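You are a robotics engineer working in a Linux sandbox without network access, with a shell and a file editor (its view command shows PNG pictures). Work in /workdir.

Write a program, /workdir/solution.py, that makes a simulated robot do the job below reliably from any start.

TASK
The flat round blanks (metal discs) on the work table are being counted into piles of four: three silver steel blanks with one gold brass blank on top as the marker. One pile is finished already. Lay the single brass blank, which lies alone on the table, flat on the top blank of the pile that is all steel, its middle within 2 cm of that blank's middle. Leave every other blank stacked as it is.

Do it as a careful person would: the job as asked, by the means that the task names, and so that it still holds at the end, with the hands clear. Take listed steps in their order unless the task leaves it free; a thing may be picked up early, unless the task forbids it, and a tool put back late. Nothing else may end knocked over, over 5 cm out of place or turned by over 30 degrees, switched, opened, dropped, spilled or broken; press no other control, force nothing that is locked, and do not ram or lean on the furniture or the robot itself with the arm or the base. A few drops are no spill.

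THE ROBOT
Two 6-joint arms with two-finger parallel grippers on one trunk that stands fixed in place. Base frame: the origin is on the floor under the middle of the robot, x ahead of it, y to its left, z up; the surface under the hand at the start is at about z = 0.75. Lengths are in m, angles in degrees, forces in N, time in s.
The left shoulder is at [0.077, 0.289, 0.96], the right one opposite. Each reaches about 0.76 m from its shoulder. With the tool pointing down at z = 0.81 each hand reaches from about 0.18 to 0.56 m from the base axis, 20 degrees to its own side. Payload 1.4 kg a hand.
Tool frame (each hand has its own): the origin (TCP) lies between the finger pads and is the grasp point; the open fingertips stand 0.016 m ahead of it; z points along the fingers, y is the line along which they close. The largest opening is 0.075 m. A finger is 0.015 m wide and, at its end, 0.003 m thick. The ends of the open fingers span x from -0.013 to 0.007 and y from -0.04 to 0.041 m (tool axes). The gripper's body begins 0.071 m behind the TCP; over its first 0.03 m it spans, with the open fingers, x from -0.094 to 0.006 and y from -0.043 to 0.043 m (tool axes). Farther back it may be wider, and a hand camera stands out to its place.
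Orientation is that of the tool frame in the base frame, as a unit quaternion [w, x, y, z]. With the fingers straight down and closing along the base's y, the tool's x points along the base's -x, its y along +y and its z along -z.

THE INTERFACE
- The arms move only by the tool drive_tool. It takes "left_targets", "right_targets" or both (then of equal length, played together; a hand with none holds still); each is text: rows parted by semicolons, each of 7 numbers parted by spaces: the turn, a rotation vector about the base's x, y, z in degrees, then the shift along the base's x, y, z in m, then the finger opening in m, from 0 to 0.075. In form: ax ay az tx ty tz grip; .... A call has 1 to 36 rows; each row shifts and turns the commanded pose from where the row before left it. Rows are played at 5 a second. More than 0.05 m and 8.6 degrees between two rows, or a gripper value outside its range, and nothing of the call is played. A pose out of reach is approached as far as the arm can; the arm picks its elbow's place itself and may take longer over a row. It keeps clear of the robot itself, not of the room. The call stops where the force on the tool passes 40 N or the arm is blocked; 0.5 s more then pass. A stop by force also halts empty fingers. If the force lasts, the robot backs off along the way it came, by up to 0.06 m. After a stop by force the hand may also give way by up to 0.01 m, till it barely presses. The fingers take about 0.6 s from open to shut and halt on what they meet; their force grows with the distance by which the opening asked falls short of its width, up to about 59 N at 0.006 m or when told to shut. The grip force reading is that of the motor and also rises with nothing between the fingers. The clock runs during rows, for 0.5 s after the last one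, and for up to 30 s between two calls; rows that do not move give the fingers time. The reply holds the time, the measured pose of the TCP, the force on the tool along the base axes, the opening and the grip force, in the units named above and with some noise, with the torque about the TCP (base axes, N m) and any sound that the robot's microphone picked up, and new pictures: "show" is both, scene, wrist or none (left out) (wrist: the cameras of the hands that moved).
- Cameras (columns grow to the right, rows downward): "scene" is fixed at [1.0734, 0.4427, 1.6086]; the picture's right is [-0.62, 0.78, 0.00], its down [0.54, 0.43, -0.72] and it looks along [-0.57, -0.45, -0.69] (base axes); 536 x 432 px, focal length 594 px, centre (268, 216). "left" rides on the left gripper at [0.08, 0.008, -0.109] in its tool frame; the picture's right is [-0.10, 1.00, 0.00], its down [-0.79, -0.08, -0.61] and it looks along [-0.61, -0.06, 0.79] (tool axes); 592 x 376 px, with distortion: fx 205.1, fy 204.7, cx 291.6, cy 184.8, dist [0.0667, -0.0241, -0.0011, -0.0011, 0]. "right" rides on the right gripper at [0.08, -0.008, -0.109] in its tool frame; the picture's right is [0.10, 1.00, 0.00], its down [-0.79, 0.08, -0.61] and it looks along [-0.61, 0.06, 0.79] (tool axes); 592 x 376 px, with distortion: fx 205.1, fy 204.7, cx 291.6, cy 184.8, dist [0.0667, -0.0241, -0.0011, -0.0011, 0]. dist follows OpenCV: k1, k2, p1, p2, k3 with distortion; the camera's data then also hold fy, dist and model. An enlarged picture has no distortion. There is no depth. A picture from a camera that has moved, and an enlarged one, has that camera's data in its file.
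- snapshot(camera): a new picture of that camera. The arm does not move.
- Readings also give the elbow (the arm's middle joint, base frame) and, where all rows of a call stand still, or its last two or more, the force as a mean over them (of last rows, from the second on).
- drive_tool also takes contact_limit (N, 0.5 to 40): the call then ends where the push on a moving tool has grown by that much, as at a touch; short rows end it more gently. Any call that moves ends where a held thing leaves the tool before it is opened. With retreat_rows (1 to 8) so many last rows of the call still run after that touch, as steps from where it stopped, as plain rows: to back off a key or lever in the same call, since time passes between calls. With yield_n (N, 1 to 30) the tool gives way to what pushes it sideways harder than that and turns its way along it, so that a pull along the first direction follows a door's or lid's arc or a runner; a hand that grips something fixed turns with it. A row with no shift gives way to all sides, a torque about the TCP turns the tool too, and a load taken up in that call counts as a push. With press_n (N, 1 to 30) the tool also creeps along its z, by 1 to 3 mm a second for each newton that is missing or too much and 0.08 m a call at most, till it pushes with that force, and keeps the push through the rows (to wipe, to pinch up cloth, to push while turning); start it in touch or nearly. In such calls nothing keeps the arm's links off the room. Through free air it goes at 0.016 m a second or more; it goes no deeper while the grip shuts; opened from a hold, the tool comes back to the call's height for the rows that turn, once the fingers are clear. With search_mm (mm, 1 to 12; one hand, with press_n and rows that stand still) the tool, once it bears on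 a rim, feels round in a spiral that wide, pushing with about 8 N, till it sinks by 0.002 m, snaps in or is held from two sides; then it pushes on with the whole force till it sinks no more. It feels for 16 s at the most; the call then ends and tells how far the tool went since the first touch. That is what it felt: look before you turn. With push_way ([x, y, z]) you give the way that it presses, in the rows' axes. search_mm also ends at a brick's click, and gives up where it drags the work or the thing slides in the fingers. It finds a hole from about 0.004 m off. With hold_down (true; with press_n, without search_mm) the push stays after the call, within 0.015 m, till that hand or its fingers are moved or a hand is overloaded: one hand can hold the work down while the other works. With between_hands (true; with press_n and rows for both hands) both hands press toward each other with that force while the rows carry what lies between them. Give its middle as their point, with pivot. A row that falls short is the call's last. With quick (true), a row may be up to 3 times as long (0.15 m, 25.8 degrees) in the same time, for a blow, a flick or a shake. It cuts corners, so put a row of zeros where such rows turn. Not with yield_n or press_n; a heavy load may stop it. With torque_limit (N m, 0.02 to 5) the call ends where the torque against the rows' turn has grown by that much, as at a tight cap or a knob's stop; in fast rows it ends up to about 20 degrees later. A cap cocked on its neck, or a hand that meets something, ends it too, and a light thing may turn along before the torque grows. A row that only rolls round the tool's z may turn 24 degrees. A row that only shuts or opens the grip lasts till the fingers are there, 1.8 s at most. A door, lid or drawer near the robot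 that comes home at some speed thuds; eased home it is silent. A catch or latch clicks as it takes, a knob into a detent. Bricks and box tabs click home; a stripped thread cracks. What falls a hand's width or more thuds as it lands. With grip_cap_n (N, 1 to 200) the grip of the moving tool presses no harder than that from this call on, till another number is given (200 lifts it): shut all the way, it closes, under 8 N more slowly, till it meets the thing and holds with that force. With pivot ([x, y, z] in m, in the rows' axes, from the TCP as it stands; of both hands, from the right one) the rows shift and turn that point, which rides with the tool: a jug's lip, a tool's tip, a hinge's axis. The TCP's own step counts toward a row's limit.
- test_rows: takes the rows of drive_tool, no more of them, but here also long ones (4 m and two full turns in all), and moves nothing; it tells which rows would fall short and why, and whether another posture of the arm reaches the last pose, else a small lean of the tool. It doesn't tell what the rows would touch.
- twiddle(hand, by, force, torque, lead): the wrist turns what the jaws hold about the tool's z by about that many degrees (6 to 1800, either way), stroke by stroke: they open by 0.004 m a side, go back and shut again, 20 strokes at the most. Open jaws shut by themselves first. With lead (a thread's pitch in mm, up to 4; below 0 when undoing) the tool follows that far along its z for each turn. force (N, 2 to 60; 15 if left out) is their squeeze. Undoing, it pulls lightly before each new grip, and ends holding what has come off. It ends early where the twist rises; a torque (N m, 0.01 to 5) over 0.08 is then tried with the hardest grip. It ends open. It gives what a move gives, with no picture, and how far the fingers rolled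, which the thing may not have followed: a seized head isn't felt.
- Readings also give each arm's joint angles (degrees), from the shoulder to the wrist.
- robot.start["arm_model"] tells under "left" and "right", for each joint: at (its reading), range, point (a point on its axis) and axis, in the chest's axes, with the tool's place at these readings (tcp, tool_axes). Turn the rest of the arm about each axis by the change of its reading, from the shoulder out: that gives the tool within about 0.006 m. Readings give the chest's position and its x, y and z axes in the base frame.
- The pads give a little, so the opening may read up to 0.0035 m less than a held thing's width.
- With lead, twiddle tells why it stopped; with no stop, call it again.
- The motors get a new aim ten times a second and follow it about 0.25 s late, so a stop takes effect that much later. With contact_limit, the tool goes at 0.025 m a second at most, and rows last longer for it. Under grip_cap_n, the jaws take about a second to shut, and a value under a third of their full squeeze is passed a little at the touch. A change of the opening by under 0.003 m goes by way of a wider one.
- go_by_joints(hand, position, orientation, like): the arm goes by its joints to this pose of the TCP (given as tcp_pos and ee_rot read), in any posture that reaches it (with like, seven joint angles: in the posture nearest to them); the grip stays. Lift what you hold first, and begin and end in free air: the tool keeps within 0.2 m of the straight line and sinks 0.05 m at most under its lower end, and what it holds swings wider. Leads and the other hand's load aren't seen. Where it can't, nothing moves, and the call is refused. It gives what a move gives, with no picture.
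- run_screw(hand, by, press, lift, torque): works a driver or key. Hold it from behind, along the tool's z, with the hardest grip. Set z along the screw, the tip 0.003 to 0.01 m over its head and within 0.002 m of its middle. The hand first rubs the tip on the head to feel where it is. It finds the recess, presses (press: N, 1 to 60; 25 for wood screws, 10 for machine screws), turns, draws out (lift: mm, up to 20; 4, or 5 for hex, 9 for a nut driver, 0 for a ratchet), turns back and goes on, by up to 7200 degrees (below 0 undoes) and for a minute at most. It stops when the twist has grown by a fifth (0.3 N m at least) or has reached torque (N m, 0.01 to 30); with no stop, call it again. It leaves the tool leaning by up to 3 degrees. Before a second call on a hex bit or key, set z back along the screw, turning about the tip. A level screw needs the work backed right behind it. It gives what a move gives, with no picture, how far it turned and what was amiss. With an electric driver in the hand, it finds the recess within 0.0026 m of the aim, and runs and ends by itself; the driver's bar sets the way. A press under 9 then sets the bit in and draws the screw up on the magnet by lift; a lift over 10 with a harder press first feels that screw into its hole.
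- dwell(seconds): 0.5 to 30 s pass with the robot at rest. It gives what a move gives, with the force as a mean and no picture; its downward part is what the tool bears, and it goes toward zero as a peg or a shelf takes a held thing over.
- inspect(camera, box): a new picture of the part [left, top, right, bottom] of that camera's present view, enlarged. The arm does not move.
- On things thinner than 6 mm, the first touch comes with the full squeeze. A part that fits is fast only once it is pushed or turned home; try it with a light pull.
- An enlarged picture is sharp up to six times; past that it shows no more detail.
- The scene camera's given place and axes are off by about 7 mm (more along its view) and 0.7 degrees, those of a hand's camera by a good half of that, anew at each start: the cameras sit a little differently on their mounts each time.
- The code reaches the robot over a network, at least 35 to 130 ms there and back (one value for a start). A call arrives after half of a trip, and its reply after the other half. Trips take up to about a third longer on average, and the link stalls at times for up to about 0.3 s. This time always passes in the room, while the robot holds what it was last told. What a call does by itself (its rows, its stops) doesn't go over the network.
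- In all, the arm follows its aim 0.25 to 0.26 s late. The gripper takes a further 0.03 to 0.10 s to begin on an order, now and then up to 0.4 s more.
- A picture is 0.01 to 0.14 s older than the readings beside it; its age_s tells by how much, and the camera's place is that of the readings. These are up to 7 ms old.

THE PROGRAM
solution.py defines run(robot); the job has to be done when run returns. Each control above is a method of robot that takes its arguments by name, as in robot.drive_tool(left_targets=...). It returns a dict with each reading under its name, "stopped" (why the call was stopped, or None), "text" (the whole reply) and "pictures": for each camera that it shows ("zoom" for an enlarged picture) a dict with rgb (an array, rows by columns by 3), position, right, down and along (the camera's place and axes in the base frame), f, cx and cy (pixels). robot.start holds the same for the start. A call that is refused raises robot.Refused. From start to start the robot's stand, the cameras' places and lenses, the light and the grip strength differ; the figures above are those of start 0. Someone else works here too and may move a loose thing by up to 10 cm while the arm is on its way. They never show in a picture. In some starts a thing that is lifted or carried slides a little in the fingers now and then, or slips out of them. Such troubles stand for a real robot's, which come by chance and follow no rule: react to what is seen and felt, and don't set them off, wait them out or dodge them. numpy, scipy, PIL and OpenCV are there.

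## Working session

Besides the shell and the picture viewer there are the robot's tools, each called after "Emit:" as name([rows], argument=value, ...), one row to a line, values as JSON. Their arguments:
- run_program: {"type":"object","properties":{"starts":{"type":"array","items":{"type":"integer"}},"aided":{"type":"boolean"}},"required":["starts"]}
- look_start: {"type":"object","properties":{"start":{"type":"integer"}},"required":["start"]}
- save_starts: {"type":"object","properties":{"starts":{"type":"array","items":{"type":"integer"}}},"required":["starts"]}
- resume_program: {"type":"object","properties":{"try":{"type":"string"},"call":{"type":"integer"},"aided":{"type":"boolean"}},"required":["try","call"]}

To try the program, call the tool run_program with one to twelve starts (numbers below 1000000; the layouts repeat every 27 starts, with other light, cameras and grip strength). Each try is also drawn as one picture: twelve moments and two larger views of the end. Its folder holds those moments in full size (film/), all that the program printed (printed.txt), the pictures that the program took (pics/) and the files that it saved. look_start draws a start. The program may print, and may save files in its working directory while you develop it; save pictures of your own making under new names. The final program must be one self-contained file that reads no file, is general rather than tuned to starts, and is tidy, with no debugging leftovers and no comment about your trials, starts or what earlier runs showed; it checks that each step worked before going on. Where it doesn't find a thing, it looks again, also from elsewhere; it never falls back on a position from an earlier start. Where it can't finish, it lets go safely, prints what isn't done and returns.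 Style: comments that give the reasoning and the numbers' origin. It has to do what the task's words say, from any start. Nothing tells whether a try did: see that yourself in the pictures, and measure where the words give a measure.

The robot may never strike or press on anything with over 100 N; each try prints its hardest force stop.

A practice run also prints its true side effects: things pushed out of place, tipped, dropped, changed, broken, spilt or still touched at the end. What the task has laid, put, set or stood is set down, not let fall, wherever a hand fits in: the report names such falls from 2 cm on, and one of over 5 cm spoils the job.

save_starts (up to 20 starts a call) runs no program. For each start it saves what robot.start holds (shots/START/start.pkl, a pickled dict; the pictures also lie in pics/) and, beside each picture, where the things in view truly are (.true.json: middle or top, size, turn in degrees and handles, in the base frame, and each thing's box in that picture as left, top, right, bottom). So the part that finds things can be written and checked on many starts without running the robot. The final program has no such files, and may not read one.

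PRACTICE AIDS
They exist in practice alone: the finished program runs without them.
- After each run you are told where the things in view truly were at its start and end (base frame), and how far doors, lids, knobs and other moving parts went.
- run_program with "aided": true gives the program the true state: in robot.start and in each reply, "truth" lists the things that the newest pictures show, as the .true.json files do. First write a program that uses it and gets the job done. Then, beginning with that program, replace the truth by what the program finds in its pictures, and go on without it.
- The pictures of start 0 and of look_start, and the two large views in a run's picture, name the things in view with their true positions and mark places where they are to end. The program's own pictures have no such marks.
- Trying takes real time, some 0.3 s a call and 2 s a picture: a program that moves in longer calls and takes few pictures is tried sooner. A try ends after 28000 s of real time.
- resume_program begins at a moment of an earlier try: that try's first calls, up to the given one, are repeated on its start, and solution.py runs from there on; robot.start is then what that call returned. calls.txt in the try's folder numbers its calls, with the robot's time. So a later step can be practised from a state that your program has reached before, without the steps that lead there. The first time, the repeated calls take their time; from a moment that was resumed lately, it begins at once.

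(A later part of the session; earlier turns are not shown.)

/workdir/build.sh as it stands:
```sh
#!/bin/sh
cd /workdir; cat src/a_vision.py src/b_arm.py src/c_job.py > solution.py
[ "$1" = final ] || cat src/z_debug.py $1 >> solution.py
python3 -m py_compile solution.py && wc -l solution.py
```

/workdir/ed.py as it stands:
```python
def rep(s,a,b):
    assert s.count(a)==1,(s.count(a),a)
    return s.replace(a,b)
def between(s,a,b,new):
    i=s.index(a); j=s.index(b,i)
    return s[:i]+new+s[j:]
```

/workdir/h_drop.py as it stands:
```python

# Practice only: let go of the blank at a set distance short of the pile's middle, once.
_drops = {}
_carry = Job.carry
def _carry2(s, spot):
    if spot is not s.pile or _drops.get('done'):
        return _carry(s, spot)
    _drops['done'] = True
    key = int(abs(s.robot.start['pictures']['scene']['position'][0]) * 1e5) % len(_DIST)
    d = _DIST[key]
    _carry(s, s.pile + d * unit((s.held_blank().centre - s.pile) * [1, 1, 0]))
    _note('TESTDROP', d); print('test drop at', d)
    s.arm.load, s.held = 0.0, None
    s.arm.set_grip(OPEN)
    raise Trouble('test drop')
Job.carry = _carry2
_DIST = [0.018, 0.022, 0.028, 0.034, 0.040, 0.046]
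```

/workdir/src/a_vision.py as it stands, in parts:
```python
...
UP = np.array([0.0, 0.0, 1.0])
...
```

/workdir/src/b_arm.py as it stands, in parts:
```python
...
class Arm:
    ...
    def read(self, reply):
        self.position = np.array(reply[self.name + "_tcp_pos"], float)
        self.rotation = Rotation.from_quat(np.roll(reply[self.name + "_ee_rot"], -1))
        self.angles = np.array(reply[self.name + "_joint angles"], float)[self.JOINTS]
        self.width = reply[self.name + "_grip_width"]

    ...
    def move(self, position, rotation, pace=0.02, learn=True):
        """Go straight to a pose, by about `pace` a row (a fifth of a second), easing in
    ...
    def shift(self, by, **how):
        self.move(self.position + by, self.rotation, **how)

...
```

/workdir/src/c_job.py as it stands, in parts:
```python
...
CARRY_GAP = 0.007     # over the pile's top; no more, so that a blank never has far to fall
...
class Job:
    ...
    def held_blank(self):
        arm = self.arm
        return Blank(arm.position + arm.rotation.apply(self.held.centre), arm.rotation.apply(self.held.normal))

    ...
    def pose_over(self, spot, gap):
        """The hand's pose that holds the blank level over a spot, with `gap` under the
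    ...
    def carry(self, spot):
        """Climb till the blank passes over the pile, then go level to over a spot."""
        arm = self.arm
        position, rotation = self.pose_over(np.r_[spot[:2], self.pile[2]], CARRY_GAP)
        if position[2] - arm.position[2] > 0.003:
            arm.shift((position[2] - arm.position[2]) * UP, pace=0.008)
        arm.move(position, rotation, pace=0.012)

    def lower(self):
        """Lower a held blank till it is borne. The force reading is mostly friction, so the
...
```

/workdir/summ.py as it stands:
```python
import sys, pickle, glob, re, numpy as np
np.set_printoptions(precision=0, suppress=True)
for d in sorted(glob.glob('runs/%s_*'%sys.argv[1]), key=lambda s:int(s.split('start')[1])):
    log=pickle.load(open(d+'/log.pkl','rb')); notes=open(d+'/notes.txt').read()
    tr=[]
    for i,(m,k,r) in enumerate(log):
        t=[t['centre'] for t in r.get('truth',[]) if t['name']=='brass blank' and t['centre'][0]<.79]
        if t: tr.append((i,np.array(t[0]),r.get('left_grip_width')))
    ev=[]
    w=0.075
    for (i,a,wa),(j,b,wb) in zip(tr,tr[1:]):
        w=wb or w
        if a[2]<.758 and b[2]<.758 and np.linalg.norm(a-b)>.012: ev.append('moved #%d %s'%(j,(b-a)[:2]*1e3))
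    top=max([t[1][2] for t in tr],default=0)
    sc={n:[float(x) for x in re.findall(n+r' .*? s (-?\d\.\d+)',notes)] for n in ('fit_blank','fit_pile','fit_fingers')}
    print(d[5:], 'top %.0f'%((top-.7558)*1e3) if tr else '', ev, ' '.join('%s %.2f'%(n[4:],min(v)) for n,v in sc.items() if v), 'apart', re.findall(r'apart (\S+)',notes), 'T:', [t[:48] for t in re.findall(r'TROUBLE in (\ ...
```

Emit:
run_program(starts=[20,21,22,23,24,25], aided=true)

```text
start 20: the program ran to its end; ended at 165 s after 83 calls; force stops 0; side effects: none; picture: runs/013_start20/film.png
truly, at the start (base frame, m): brass blank middle [0.481, -0.057, 0.756], turned -135.0 degrees; steel blank middle [0.615, 0.049, 0.779], turned -135.0 degrees; white measure button middle [0.379, -0.407, 0.776], slid to -0.0 (shut 0.0, open 0.004); gauge probe middle [0.47, -0.449, 0.975], slid to 0.0 (shut 0.0, open 0.11); steel blank middle [0.615, 0.049, 0.767], turned -135.0 degrees; steel blank middle [0.615, 0.049, 0.756], turned -135.0 degrees; second table drawer middle [0.526, 0.002, 0.63], slid to 0.0 (shut 0.0, open 0.34); green wheel button middle [0.297, -0.502, 0.814], slid to -0.0 (shut 0.0, open 0.004); third table drawer middle [0.174, -0.349, 0.63], slid to 0.0 (shut 0.0, open 0.34); red stop button middle [0.258, -0.541, 0.814], slid to -0.0 (shut 0.0, open 0.004); aluminium bearing housing middle [0.771, -0.092, 0.775], turned -117.0 degrees
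truly, at the end (base frame, m): brass blank middle [0.617, 0.048, 0.791], turned -123.0 degrees; steel blank middle [0.616, 0.05, 0.779], turned -135.0 degrees; steel blank middle [0.615, 0.05, 0.767], turned -135.0 degrees; steel blank middle [0.615, 0.049, 0.756], turned -135.0 degrees; gauge probe middle [0.47, -0.449, 0.975], slid to 0.0 (shut 0.0, open 0.11); second table drawer middle [0.526, 0.002, 0.63], slid to 0.0 (shut 0.0, open 0.34); white measure button middle [0.379, -0.407, 0.776], slid to -0.0 (shut 0.0, open 0.004); green wheel button middle [0.297, -0.502, 0.814], slid to -0.0 (shut 0.0, open 0.004); red stop button middle [0.258, -0.541, 0.814], slid to -0.0 (shut 0.0, open 0.004); blue cycle button middle [0.219, -0.58, 0.814], slid to -0.0 (shut 0.0, open 0.004); brass blank middle [0.827, 0.092, 0.791], turned -135.0 degrees; steel blank middle [0.827, 0.092, 0.779], turned -135.0 degrees; steel blank middle [0.827, 0.092, 0.767], turned -135.0 degrees; steel blank middle [0.827, 0.092, 0.756], turned -135.0 degrees; aluminium bearing housing middle [0.771, -0.092, 0.775], turned -117.0 degrees; yellow reset button middle [0.261, -0.622, 0.814], slid to -0.0 (shut 0.0, open 0.004)
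truly, parts that move: white measure button slides from 0 (shut) to 4 (open) mm: -0 at the start, -0 to -0 on the way, -0 at the end; gauge probe slides from 0 (shut) to 110 (open) mm: 0 at the start, 0 to 0 on the way, 0 at the end; second table drawer slides from 0 (shut) to 340 (open) mm: 0 at the start, 0 to 0 on the way, 0 at the end; green wheel button slides from 0 (shut) to 4 (open) mm: -0 at the start, -0 to -0 on the way, -0 at the end; third table drawer slides from 0 (shut) to 340 (open) mm: 0 at the start, 0 to 0 on the way, 0 at the end; red stop button slides from 0 (shut) to 4 (open) mm: -0 at the start, -0 to -0 on the way, -0 at the end; first table drawer slides from 0 (shut) to 340 (open) mm: 0 at the start, 0 to 0 on the way, 0 at the end; blue cycle button slides from 0 (shut) to 4 (open) mm: -0 at the start, -0 to -0 on the way, -0 at the end
test drop at 0.04
Trouble: test drop
Trouble: held as it is, the brass blank does not reach the pile
The brass blank lies on the steel pile.

start 21: the program ran to its end; ended at 168 s after 82 calls; force stops 0; side effects: none; picture: runs/013_start21/film.png
truly, at the start (base frame, m): brass blank middle [0.481, -0.057, 0.756], turned -135.0 degrees; steel blank middle [0.615, 0.049, 0.779], turned -135.0 degrees; white measure button middle [0.379, -0.407, 0.776], slid to -0.0 (shut 0.0, open 0.004); gauge probe middle [0.47, -0.449, 0.975], slid to 0.0 (shut 0.0, open 0.11); steel blank middle [0.615, 0.049, 0.767], turned -135.0 degrees; steel blank middle [0.615, 0.049, 0.756], turned -135.0 degrees; second table drawer middle [0.526, 0.002, 0.63], slid to 0.0 (shut 0.0, open 0.34); third table drawer middle [0.174, -0.349, 0.63], slid to 0.0 (shut 0.0, open 0.34); aluminium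 bearing housing middle [0.771, -0.092, 0.775], turned -117.0 degrees
truly, at the end (base frame, m): brass blank middle [0.616, 0.049, 0.791], turned -107.0 degrees; steel blank middle [0.616, 0.05, 0.779], turned -135.0 degrees; steel blank middle [0.615, 0.049, 0.767], turned -135.0 degrees; steel blank middle [0.615, 0.049, 0.756], turned -135.0 degrees; gauge probe middle [0.47, -0.449, 0.975], slid to 0.0 (shut 0.0, open 0.11); white measure button middle [0.379, -0.407, 0.776], slid to -0.0 (shut 0.0, open 0.004); second table drawer middle [0.526, 0.002, 0.63], slid to 0.0 (shut 0.0, open 0.34); green wheel button middle [0.297, -0.502, 0.814], slid to -0.0 (shut 0.0, open 0.004); red stop button middle [0.258, -0.541, 0.814], slid to -0.0 (shut 0.0, open 0.004); blue cycle button middle [0.219, -0.58, 0.814], slid to -0.0 (shut 0.0, open 0.004); brass blank middle [0.827, 0.092, 0.791], turned -135.0 degrees; steel blank middle [0.827, 0.092, 0.779], turned -135.0 degrees; steel blank middle [0.827, 0.092, 0.767], turned -135.0 degrees; steel blank middle [0.827, 0.092, 0.756], turned -135.0 degrees; aluminium bearing housing middle [0.771, -0.092, 0.775], turned -117.0 degrees; yellow reset button middle [0.261, -0.622, 0.814], slid to -0.0 (shut 0.0, open 0.004)
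truly, parts that move: white measure button slides from 0 (shut) to 4 (open) mm: -0 at the start, -0 to -0 on the way, -0 at the end; gauge probe slides from 0 (shut) to 110 (open) mm: 0 at the start, 0 to 0 on the way, 0 at the end; second table drawer slides from 0 (shut) to 340 (open) mm: 0 at the start, 0 to 0 on the way, 0 at the end; third table drawer slides from 0 (shut) to 340 (open) mm: 0 at the start, 0 to 0 on the way, 0 at the end; blue cycle button slides from 0 (shut) to 4 (open) mm: -0 at the start, -0 to -0 on the way, -0 at the end; first table drawer slides from 0 (shut) to 340 (open) mm: 0 at the start, 0 to 0 on the way, 0 at the end; green wheel button slides from 0 (shut) to 4 (open) mm: -0 at the start, -0 to -0 on the way, -0 at the end; red stop button slides from 0 (shut) to 4 (open) mm: -0 at the start, -0 to -0 on the way, -0 at the end
test drop at 0.028
Trouble: test drop
Trouble: held as it is, the brass blank does not reach the pile
The brass blank lies on the steel pile.

start 22: the program ran to its end; ended at 175 s after 96 calls; force stops 0; side effects: none; picture: runs/013_start22/film.png
truly, at the start (base frame, m): brass blank middle [0.481, -0.056, 0.756], turned -135.0 degrees; steel blank middle [0.615, 0.05, 0.779], turned -135.0 degrees; gauge probe middle [0.47, -0.449, 0.975], slid to 0.0 (shut 0.0, open 0.11); white measure button middle [0.379, -0.407, 0.776], slid to -0.0 (shut 0.0, open 0.004); steel blank middle [0.615, 0.05, 0.767], turned -135.0 degrees; steel blank middle [0.615, 0.05, 0.756], turned -135.0 degrees; green wheel button middle [0.297, -0.502, 0.814], slid to -0.0 (shut 0.0, open 0.004); second table drawer middle [0.526, 0.002, 0.63], slid to 0.0 (shut 0.0, open 0.34); red stop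 button middle [0.258, -0.541, 0.814], slid to -0.0 (shut 0.0, open 0.004); third table drawer middle [0.175, -0.349, 0.63], slid to 0.0 (shut 0.0, open 0.34)
truly, at the end (base frame, m): brass blank middle [0.617, 0.051, 0.791], turned -140.0 degrees; steel blank middle [0.615, 0.05, 0.779], turned -135.0 degrees; steel blank middle [0.615, 0.05, 0.767], turned -135.0 degrees; steel blank middle [0.615, 0.05, 0.756], turned -135.0 degrees; second table drawer middle [0.526, 0.002, 0.63], slid to 0.0 (shut 0.0, open 0.34); aluminium bearing housing middle [0.771, -0.092, 0.775], turned -117.0 degrees; brass blank middle [0.827, 0.092, 0.791], turned -135.0 degrees; steel blank middle [0.827, 0.092, 0.779], turned -135.0 degrees; steel blank middle [0.827, 0.092, 0.767], turned -135.0 degrees; steel blank middle [0.827, 0.092, 0.756], turned -135.0 degrees; rusty spigot middle [0.87, -0.092, 0.765], turned -135.0 degrees; gauge probe middle [0.47, -0.449, 0.975], slid to 0.0 (shut 0.0, open 0.11)
truly, parts that move: gauge probe slides from 0 (shut) to 110 (open) mm: 0 at the start, 0 to 0 on the way, 0 at the end; white measure button slides from 0 (shut) to 4 (open) mm: -0 at the start, -0 to -0 on the way, -0 at the end; green wheel button slides from 0 (shut) to 4 (open) mm: -0 at the start, -0 to -0 on the way, -0 at the end; second table drawer slides from 0 (shut) to 340 (open) mm: 0 at the start, 0 to 0 on the way, 0 at the end; red stop button slides from 0 (shut) to 4 (open) mm: -0 at the start, -0 to -0 on the way, -0 at the end; third table drawer slides from 0 (shut) to 340 (open) mm: 0 at the start, 0 to 0 on the way, 0 at the end; blue cycle button slides from 0 (shut) to 4 (open) mm: -0 at the start, -0 to -0 on the way, -0 at the end; yellow reset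 button slides from 0 (shut) to 4 (open) mm: -0 at the start, -0 to -0 on the way, -0 at the end
test drop at 0.018
Trouble: test drop
Trouble: held as it is, the brass blank does not reach the pile
The brass blank lies on the steel pile.

start 23: the program ran to its end; ended at 161 s after 81 calls; force stops 0; side effects: none; picture: runs/013_start23/film.png
truly, at the start (base frame, m): brass blank middle [0.481, -0.057, 0.756], turned -135.0 degrees; steel blank middle [0.615, 0.049, 0.779], turned -135.0 degrees; white measure button middle [0.379, -0.407, 0.776], slid to -0.0 (shut 0.0, open 0.004); gauge probe middle [0.47, -0.449, 0.975], slid to 0.0 (shut 0.0, open 0.11); steel blank middle [0.615, 0.049, 0.767], turned -135.0 degrees; steel blank middle [0.615, 0.049, 0.756], turned -135.0 degrees; green wheel button middle [0.297, -0.502, 0.814], slid to -0.0 (shut 0.0, open 0.004); second table drawer middle [0.526, 0.002, 0.63], slid to 0.0 (shut 0.0, open 0.34); third table drawer middle [0.174, -0.349, 0.63], slid to 0.0 (shut 0.0, open 0.34)
truly, at the end (base frame, m): brass blank middle [0.616, 0.049, 0.791], turned -124.0 degrees; steel blank middle [0.616, 0.05, 0.779], turned -135.0 degrees; steel blank middle [0.615, 0.049, 0.767], turned -135.0 degrees; steel blank middle [0.615, 0.049, 0.756], turned -135.0 degrees; gauge probe middle [0.47, -0.449, 0.975], slid to 0.0 (shut 0.0, open 0.11); second table drawer middle [0.526, 0.002, 0.63], slid to 0.0 (shut 0.0, open 0.34); white measure button middle [0.379, -0.407, 0.776], slid to -0.0 (shut 0.0, open 0.004); green wheel button middle [0.297, -0.502, 0.814], slid to -0.0 (shut 0.0, open 0.004); red stop button middle [0.258, -0.541, 0.814], slid to -0.0 (shut 0.0, open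 0.004); brass blank middle [0.827, 0.092, 0.791], turned -135.0 degrees; blue cycle button middle [0.219, -0.58, 0.814], slid to -0.0 (shut 0.0, open 0.004); steel blank middle [0.827, 0.092, 0.779], turned -135.0 degrees; steel blank middle [0.827, 0.092, 0.767], turned -135.0 degrees; steel blank middle [0.827, 0.092, 0.756], turned -135.0 degrees; aluminium bearing housing middle [0.771, -0.092, 0.775], turned -117.0 degrees; yellow reset button middle [0.261, -0.622, 0.814], slid to -0.0 (shut 0.0, open 0.004)
truly, parts that move: white measure button slides from 0 (shut) to 4 (open) mm: -0 at the start, -0 to -0 on the way, -0 at the end; gauge probe slides from 0 (shut) to 110 (open) mm: 0 at the start, 0 to 0 on the way, 0 at the end; green wheel button slides from 0 (shut) to 4 (open) mm: -0 at the start, -0 to -0 on the way, -0 at the end; second table drawer slides from 0 (shut) to 340 (open) mm: 0 at the start, 0 to 0 on the way, 0 at the end; third table drawer slides from 0 (shut) to 340 (open) mm: 0 at the start, 0 to 0 on the way, 0 at the end; first table drawer slides from 0 (shut) to 340 (open) mm: 0 at the start, 0 to 0 on the way, 0 at the end; red stop button slides from 0 (shut) to 4 (open) mm: -0 at the start, -0 to -0 on the way, -0 at the end; blue cycle button slides from 0 (shut) to 4 (open) mm: -0 at the start, -0 to -0 on the way, -0 at the end
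test drop at 0.028
Trouble: test drop
Trouble: held as it is, the brass blank does not reach the pile
The brass blank lies on the steel pile.

start 24: the program ran to its end; ended at 94 s after 59 calls; force stops 0; side effects: none; picture: runs/013_start24/film.png
truly, at the start (base frame, m): brass blank middle [0.481, -0.056, 0.756], turned -135.0 degrees; steel blank middle [0.615, 0.05, 0.779], turned -135.0 degrees; white measure button middle [0.379, -0.407, 0.776], slid to -0.0 (shut 0.0, open 0.004); gauge probe middle [0.47, -0.449, 0.975], slid to 0.0 (shut 0.0, open 0.11); steel blank middle [0.615, 0.05, 0.767], turned -135.0 degrees; steel blank middle [0.615, 0.05, 0.756], turned -135.0 degrees; green wheel button middle [0.297, -0.502, 0.814], slid to -0.0 (shut 0.0, open 0.004); second table drawer middle [0.526, 0.002, 0.63], slid to 0.0 (shut 0.0, open 0.34); third table drawer middle [0.175, -0.349, 0.63], slid to 0.0 (shut 0.0, open 0.34)
truly, at the end (base frame, m): brass blank middle [0.618, 0.048, 0.791], turned -118.0 degrees; steel blank middle [0.615, 0.049, 0.779], turned -135.0 degrees; steel blank middle [0.615, 0.05, 0.767], turned -135.0 degrees; steel blank middle [0.615, 0.05, 0.756], turned -135.0 degrees; gauge probe middle [0.47, -0.449, 0.975], slid to 0.0 (shut 0.0, open 0.11); second table drawer middle [0.526, 0.002, 0.63], slid to 0.0 (shut 0.0, open 0.34); white measure button middle [0.379, -0.407, 0.776], slid to -0.0 (shut 0.0, open 0.004); green wheel button middle [0.297, -0.502, 0.814], slid to -0.0 (shut 0.0, open 0.004); red stop button middle [0.258, -0.541, 0.814], slid to -0.0 (shut 0.0, open 0.004); blue cycle button middle [0.219, -0.58, 0.814], slid to -0.0 (shut 0.0, open 0.004); brass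 blank middle [0.827, 0.092, 0.791], turned -135.0 degrees; steel blank middle [0.827, 0.092, 0.779], turned -135.0 degrees; steel blank middle [0.827, 0.092, 0.767], turned -135.0 degrees; aluminium bearing housing middle [0.771, -0.092, 0.775], turned -117.0 degrees; steel blank middle [0.827, 0.092, 0.756], turned -135.0 degrees; yellow reset button middle [0.261, -0.621, 0.814], slid to -0.0 (shut 0.0, open 0.004)
truly, parts that move: white measure button slides from 0 (shut) to 4 (open) mm: -0 at the start, -0 to -0 on the way, -0 at the end; gauge probe slides from 0 (shut) to 110 (open) mm: 0 at the start, 0 to 0 on the way, 0 at the end; green wheel button slides from 0 (shut) to 4 (open) mm: -0 at the start, -0 to -0 on the way, -0 at the end; second table drawer slides from 0 (shut) to 340 (open) mm: 0 at the start, 0 to 0 on the way, 0 at the end; third table drawer slides from 0 (shut) to 340 (open) mm: 0 at the start, 0 to 0 on the way, 0 at the end; first table drawer slides from 0 (shut) to 340 (open) mm: 0 at the start, 0 to 0 on the way, 0 at the end; red stop button slides from 0 (shut) to 4 (open) mm: -0 at the start, -0 to -0 on the way, -0 at the end; blue cycle button slides from 0 (shut) to 4 (open) mm: -0 at the start, -0 to -0 on the way, -0 at the end
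test drop at 0.018
Trouble: test drop
The brass blank lies on the steel pile.

start 25: the program ran to its end; ended at 171 s after 88 calls; force stops 0; side effects: none; picture: runs/013_start25/film.png
truly, at the start (base frame, m): brass blank middle [0.481, -0.057, 0.756], turned -135.0 degrees; steel blank middle [0.615, 0.049, 0.779], turned -135.0 degrees; steel blank middle [0.615, 0.049, 0.767], turned -135.0 degrees; steel blank middle [0.615, 0.049, 0.756], turned -135.0 degrees; white measure button middle [0.379, -0.407, 0.776], slid to -0.0 (shut 0.0, open 0.004); gauge probe middle [0.47, -0.449, 0.975], slid to 0.0 (shut 0.0, open 0.11); second table drawer middle [0.526, 0.002, 0.63], slid to 0.0 (shut 0.0, open 0.34); third table drawer middle [0.174, -0.349, 0.63], slid to 0.0 (shut 0.0, open 0.34); aluminium bearing housing middle [0.771, -0.092, 0.775], turned -117.0 degrees
truly, at the end (base frame, m): brass blank middle [0.616, 0.05, 0.791], turned -111.0 degrees; steel blank middle [0.617, 0.05, 0.779], turned -135.0 degrees; steel blank middle [0.615, 0.049, 0.767], turned -135.0 degrees; steel blank middle [0.615, 0.049, 0.756], turned -135.0 degrees; gauge probe middle [0.47, -0.449, 0.975], slid to 0.0 (shut 0.0, open 0.11); second table drawer middle [0.526, 0.002, 0.63], slid to 0.0 (shut 0.0, open 0.34); white measure button middle [0.379, -0.407, 0.776], slid to -0.0 (shut 0.0, open 0.004); green wheel button middle [0.297, -0.502, 0.814], slid to -0.0 (shut 0.0, open 0.004); red stop button middle [0.258, -0.541, 0.814], slid to -0.0 (shut 0.0, open 0.004); brass blank middle [0.827, 0.092, 0.791], turned -135.0 degrees; steel blank middle [0.827, 0.092, 0.779], turned -135.0 degrees; blue cycle button middle [0.219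, -0.58, 0.814], slid to -0.0 (shut 0.0, open 0.004); steel blank middle [0.827, 0.092, 0.767], turned -135.0 degrees; steel blank middle [0.827, 0.092, 0.756], turned -135.0 degrees; aluminium bearing housing middle [0.771, -0.092, 0.775], turned -117.0 degrees; yellow reset button middle [0.261, -0.622, 0.814], slid to -0.0 (shut 0.0, open 0.004)
truly, parts that move: white measure button slides from 0 (shut) to 4 (open) mm: -0 at the start, -0 to -0 on the way, -0 at the end; gauge probe slides from 0 (shut) to 110 (open) mm: 0 at the start, 0 to 0 on the way, 0 at the end; second table drawer slides from 0 (shut) to 340 (open) mm: 0 at the start, 0 to 0 on the way, 0 at the end; third table drawer slides from 0 (shut) to 340 (open) mm: 0 at the start, 0 to 0 on the way, 0 at the end; first table drawer slides from 0 (shut) to 340 (open) mm: 0 at the start, 0 to 0 on the way, 0 at the end; green wheel button slides from 0 (shut) to 4 (open) mm: -0 at the start, -0 to -0 on the way, -0 at the end; red stop button slides from 0 (shut) to 4 (open) mm: -0 at the start, -0 to -0 on the way, -0 at the end; blue cycle button slides from 0 (shut) to 4 (open) mm: -0 at the start, -0 to -0 on the way, -0 at the end
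test drop at 0.04
Trouble: test drop
Trouble: held as it is, the brass blank does not reach the pile
The brass blank lies on the steel pile.
```

```bash
cd /workdir; python3 summ.py 013 | cut -c1-330; for s in 22 24; do echo == $s; sed -n '/TESTDROP/,$p' runs/013_start$s/notes.txt | grep -v '^  move' | uniq -w 22 | cut -c1-130 | head -48; done; for s in 20 21 23 25; do echo == $s;  sed -n '/TESTDROP/,$p' runs/013_start$s/notes.txt | grep -E '^plan|held|fit_pile' | cut -c1-70 | head -8 | tr '\n' '|'; done
```

```text
013_start20 top 51 [] blank 0.19 pile 0.14 fingers 0.59 apart ['99.6', '99.0', '3.9'] T: []
013_start21 top 61 [] blank 0.30 pile 0.19 fingers 0.41 apart ['99.0', '95.0', '3.2'] T: []
013_start22 top 62 ['moved #15 [67. 49.]'] blank -0.00 pile 0.20 fingers 0.43 apart ['96.5', '90.5', '1.9'] T: []
013_start23 top 63 [] blank 0.09 pile 0.19 fingers 0.52 apart ['94.4', '97.4', '3.3'] T: []
013_start24 top 46 [] blank 0.45 pile 0.20 fingers 0.51 apart ['94.7', '1.2'] T: []
013_start25 top 65 [] blank 0.03 pile 0.14 fingers 0.71 apart ['98.1', '94.2', '3.4'] T: []
== 22
TESTDROP 0.018
clear_hand
find_blank
   #43 fit_blank [633.9 -15. 714.9] n [-23.7  -2.1] s 0.19 true [597. 18. 774.]
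   #43 fit_blank [640.2  9.3 736.5] n [ 6.  10.4] s 0.11 true [597. 18. 774.]
   #43 fit_blank [598.9 18. 758. ] n [-29.3 -41. ] s 0.62 true [597. 18. 774.]
   #43 fit_blank [599.2 17.8 757.6] n [-29.3 -41. ] s 0.62 true [597. 18. 774.]
plan right (46, 20, False)
approach
   #46 fit_blank [620.5 44.3 750.3] n [-23.2 -44.1] s 0.17 true [597. 18. 774.]
   #46 fit_blank [596.9 19.8 778.7] n [-35.1 -36. ] s 0.72 true [597. 18. 774.]
   #47 fit_fingers [ 0.6 -2.7 3. ] s 0.64
   #48 fit_pile [616.4 54.7 790.8] s 0.33
   #48 fit_pile [616.9 55.5 790.4] s 0.23
plan right (46, 15, False)
line_up
   #51 fit_blank [597.5 18.5 776.8] n [-41.5 -30.3] s 0.70 true [597. 18. 774.]
   #53 fit_blank [599.7 14.7 776.8] n [-40.8 -30.5] s 0.55 true [597. 18. 774.]
   #53 fit_blank [600.2 14.5 776.6] n [-36.  -37.3] s 0.56 true [597. 18. 774.]
grasp
   #56 fit_blank [582.6  1. 794.1] n [-32.2 -42.4] s 0.63 true [579.  3. 790.]
  held [-9. -0. -7.9] lean 22.3 roll -6.9
clear_hand
carry
set_down
find_blank
   #66 fit_blank [507.4 -34. 756.2] n [-0.4 -3.8] s 0.61 true [507. -38. 756.]
plan right (44, 0, True)
approach
   #68 fit_blank [504.5 -34. 758.7] n [-0.3 -3.4] s 0.55 true [507. -38. 756.]
   #69 fit_pile [620.8 56. 789.8] s 0.61
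   #69 fit_pile [619.8 55.6 790. ] s 0.64
plan right (43, 0, True)
line_up
   #72 fit_blank [505.9 -38.8 756.9] n [-0.4 -4. ] s 0.52 true [507. -38. 756.]
   #72 fit_blank [506. -38.8 756.8] n [-0.4 -3.9] s 0.52 true [507. -38. 756.]
   #74 fit_blank [506.3 -39.2 756.8] n [-0.3 -4.1] s 0.53 true [507. -38. 756.]
   #76 fit_blank [507.2 -39.9 757. ] n [ 0.4 -3.1] s 0.53 true [507. -38. 756.]
grasp
   #79 fit_blank [508.8 -40.5 778.8] n [ 0.2 -3.6] s 0.52 true [508. -39. 776.]
  held [-2.4 -0.1 -4.6] lean -44.3 roll 0.1
bring_near_pile
   #81 fit_blank [619.2 -44.9 781.7] n [-0.7 -3.2] s 0.50 true [617. -41. 780.]
  held [-2.5 -0.4 -4.3] lean -44.2 roll 0.2
   #82 fit_pile [617.9 46. 792. ] s 0.55
   #82 fit_pile [617.  45. 792.6] s 0.59
  apart 90.5
carry
== 24
TESTDROP 0.018
clear_hand
find_blank
   #33 fit_blank [589.5 45.6 793.7] n [-0.  -1.5] s 0.54 true [598. 40. 791.]
plan left (32, 0, True)
approach
   #35 fit_blank [588.4 43.4 792.4] n [-0.  -1.9] s 0.51 true [598. 40. 791.]
   #36 fit_pile [605.6 53.4 787.1] s 0.25
   #36 fit_pile [607.5 52.8 785.5] s 0.35
lies_well False [-19.  -9.4  6.8]
plan left (33, 0, True)
line_up
   #39 fit_blank [587.2 39.6 793.1] n [-0.5 -1.9] s 0.51 true [598. 40. 791.]
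   #41 fit_blank [585.6 37.7 793.7] n [-0.5 -2.3] s 0.49 true [598. 40. 791.]
   #43 fit_blank [585.5 37.6 793.4] n [-1.1 -2.7] s 0.52 true [598. 40. 791.]
grasp
   #46 fit_blank [584.1 37. 800.1] n [-0.1 -2.4] s 0.49 true [595. 40. 795.]
  held [-2.6 0.5 -2. ] lean -32.9 roll 0.3
carry
   #48 fit_blank [606.2 46.9 798.6] n [-2.2 -0.3] s 0.45 true [616. 48. 796.]
  held [-3.  0.4 -0.8] lean -31.0 roll 1.3
   #49 fit_pile [604.5 49.3 788.7] s 0.41
   #49 fit_pile [605.8 48.5 787.1] s 0.44
  apart 1.2
set_down
check_pile
   #56 fit_blank [606.9 49.5 794. ] n [-3.9 -0.3] s 0.47 true [618. 48. 791.]
   #57 fit_pile [587.8 60.1 785.8] s 0.21
   #57 fit_pile [605.7 50.2 788.2] s 0.31
lies_well True [ 1.2 -0.7 5.8]
clear_hand
== 20
plan right (46, 10, False)|   #36 fit_pile [615.6 52.9 784.8] s 0.38|   #36 fit_pile [615.6 52.9 784.8] s 0.26|plan right (46, 15, False)|  held [-7.2 0.7 -7. ] lean 3.4 roll 10.6|plan left (30, 0, True)|   #59 fit_pile [623.3 38.6 800.6] s 0.56|   #59 fit_pile [626.5 37.6 798.8] s 0.56|== 21
plan right (46, 0, False)|   #36 fit_pile [612.3 54.2 799.5] s 0.29|   #36 fit_pile [614.9 56.3 798.9] s 0.20|plan right (46, 0, False)|  held [-6.2 -0.4 -5.4] lean 24.1 roll -6.8|plan left (32, 0, True)|   #58 fit_pile [618.3 46.5 781.4] s 0.55|   #58 fit_pile [619.  46.4 781.1] s 0.57|== 23
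plan right (46, 10, False)|   #36 fit_pile [618.3 65. 800. ] s 0.34|   #36 fit_pile [618.3 65. 800. ] s 0.20|plan right (46, 15, False)|  held [-5.7 0.5 -6.5] lean 25.0 roll 0.6|plan left (30, 0, True)|   #58 fit_pile [616.7 31.8 785.9] s 0.54|   #58 fit_pile [617.4 31.6 785.5] s 0.55|== 25
plan right (46, 0, False)|   #38 fit_pile [622.5 60. 796.5] s 0.40|   #38 fit_pile [623.4 60.5 796.2] s 0.26|plan right (46, 5, False)|  held [-9.4 0.2 -4.1] lean 18.8 roll 4.4|plan left (30, 0, True)|   #61 fit_pile [616.5 35.8 789.4] s 0.47|   #61 fit_pile [618.2 34.8 787.7] s 0.46|
```

```bash
cd /workdir && python3 - <<'E'
from ed import *
s=open('src/c_job.py').read()
s=between(s,'    def carry(','    def lower(','''    def carry(self, spot):
        """Go level to over a spot. Unless that leads away from the pile, first climb till
        the blank passes over it."""
        arm, centre = self.arm, self.held_blank().centre
        position, rotation = self.pose_over(np.r_[spot[:2], self.pile[2]], CARRY_GAP)
        if (spot - centre)[:2] @ (self.pile - centre)[:2] < 0:
            position[2] = arm.position[2]
        if position[2] - arm.position[2] > 0.003:
            arm.shift((position[2] - arm.position[2]) * UP, pace=0.008)
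        arm.move(position, rotation, pace=0.012)

''')
open('src/c_job.py','w').write(s)
E
cat h_drop.py > h_both.py; cat >> h_both.py <<'E'
_DIST = [0.024, 0.032, 0.040, 0.044, 0.048]
_fp = Job.find_pile
def _fp2(s):
    p = _fp(s)
    return p + [-0.03, -0.2, 0] if s.pile is None else p
Job.find_pile = _fp2
E
./build.sh h_both.py
```

```text
1206 solution.py
```

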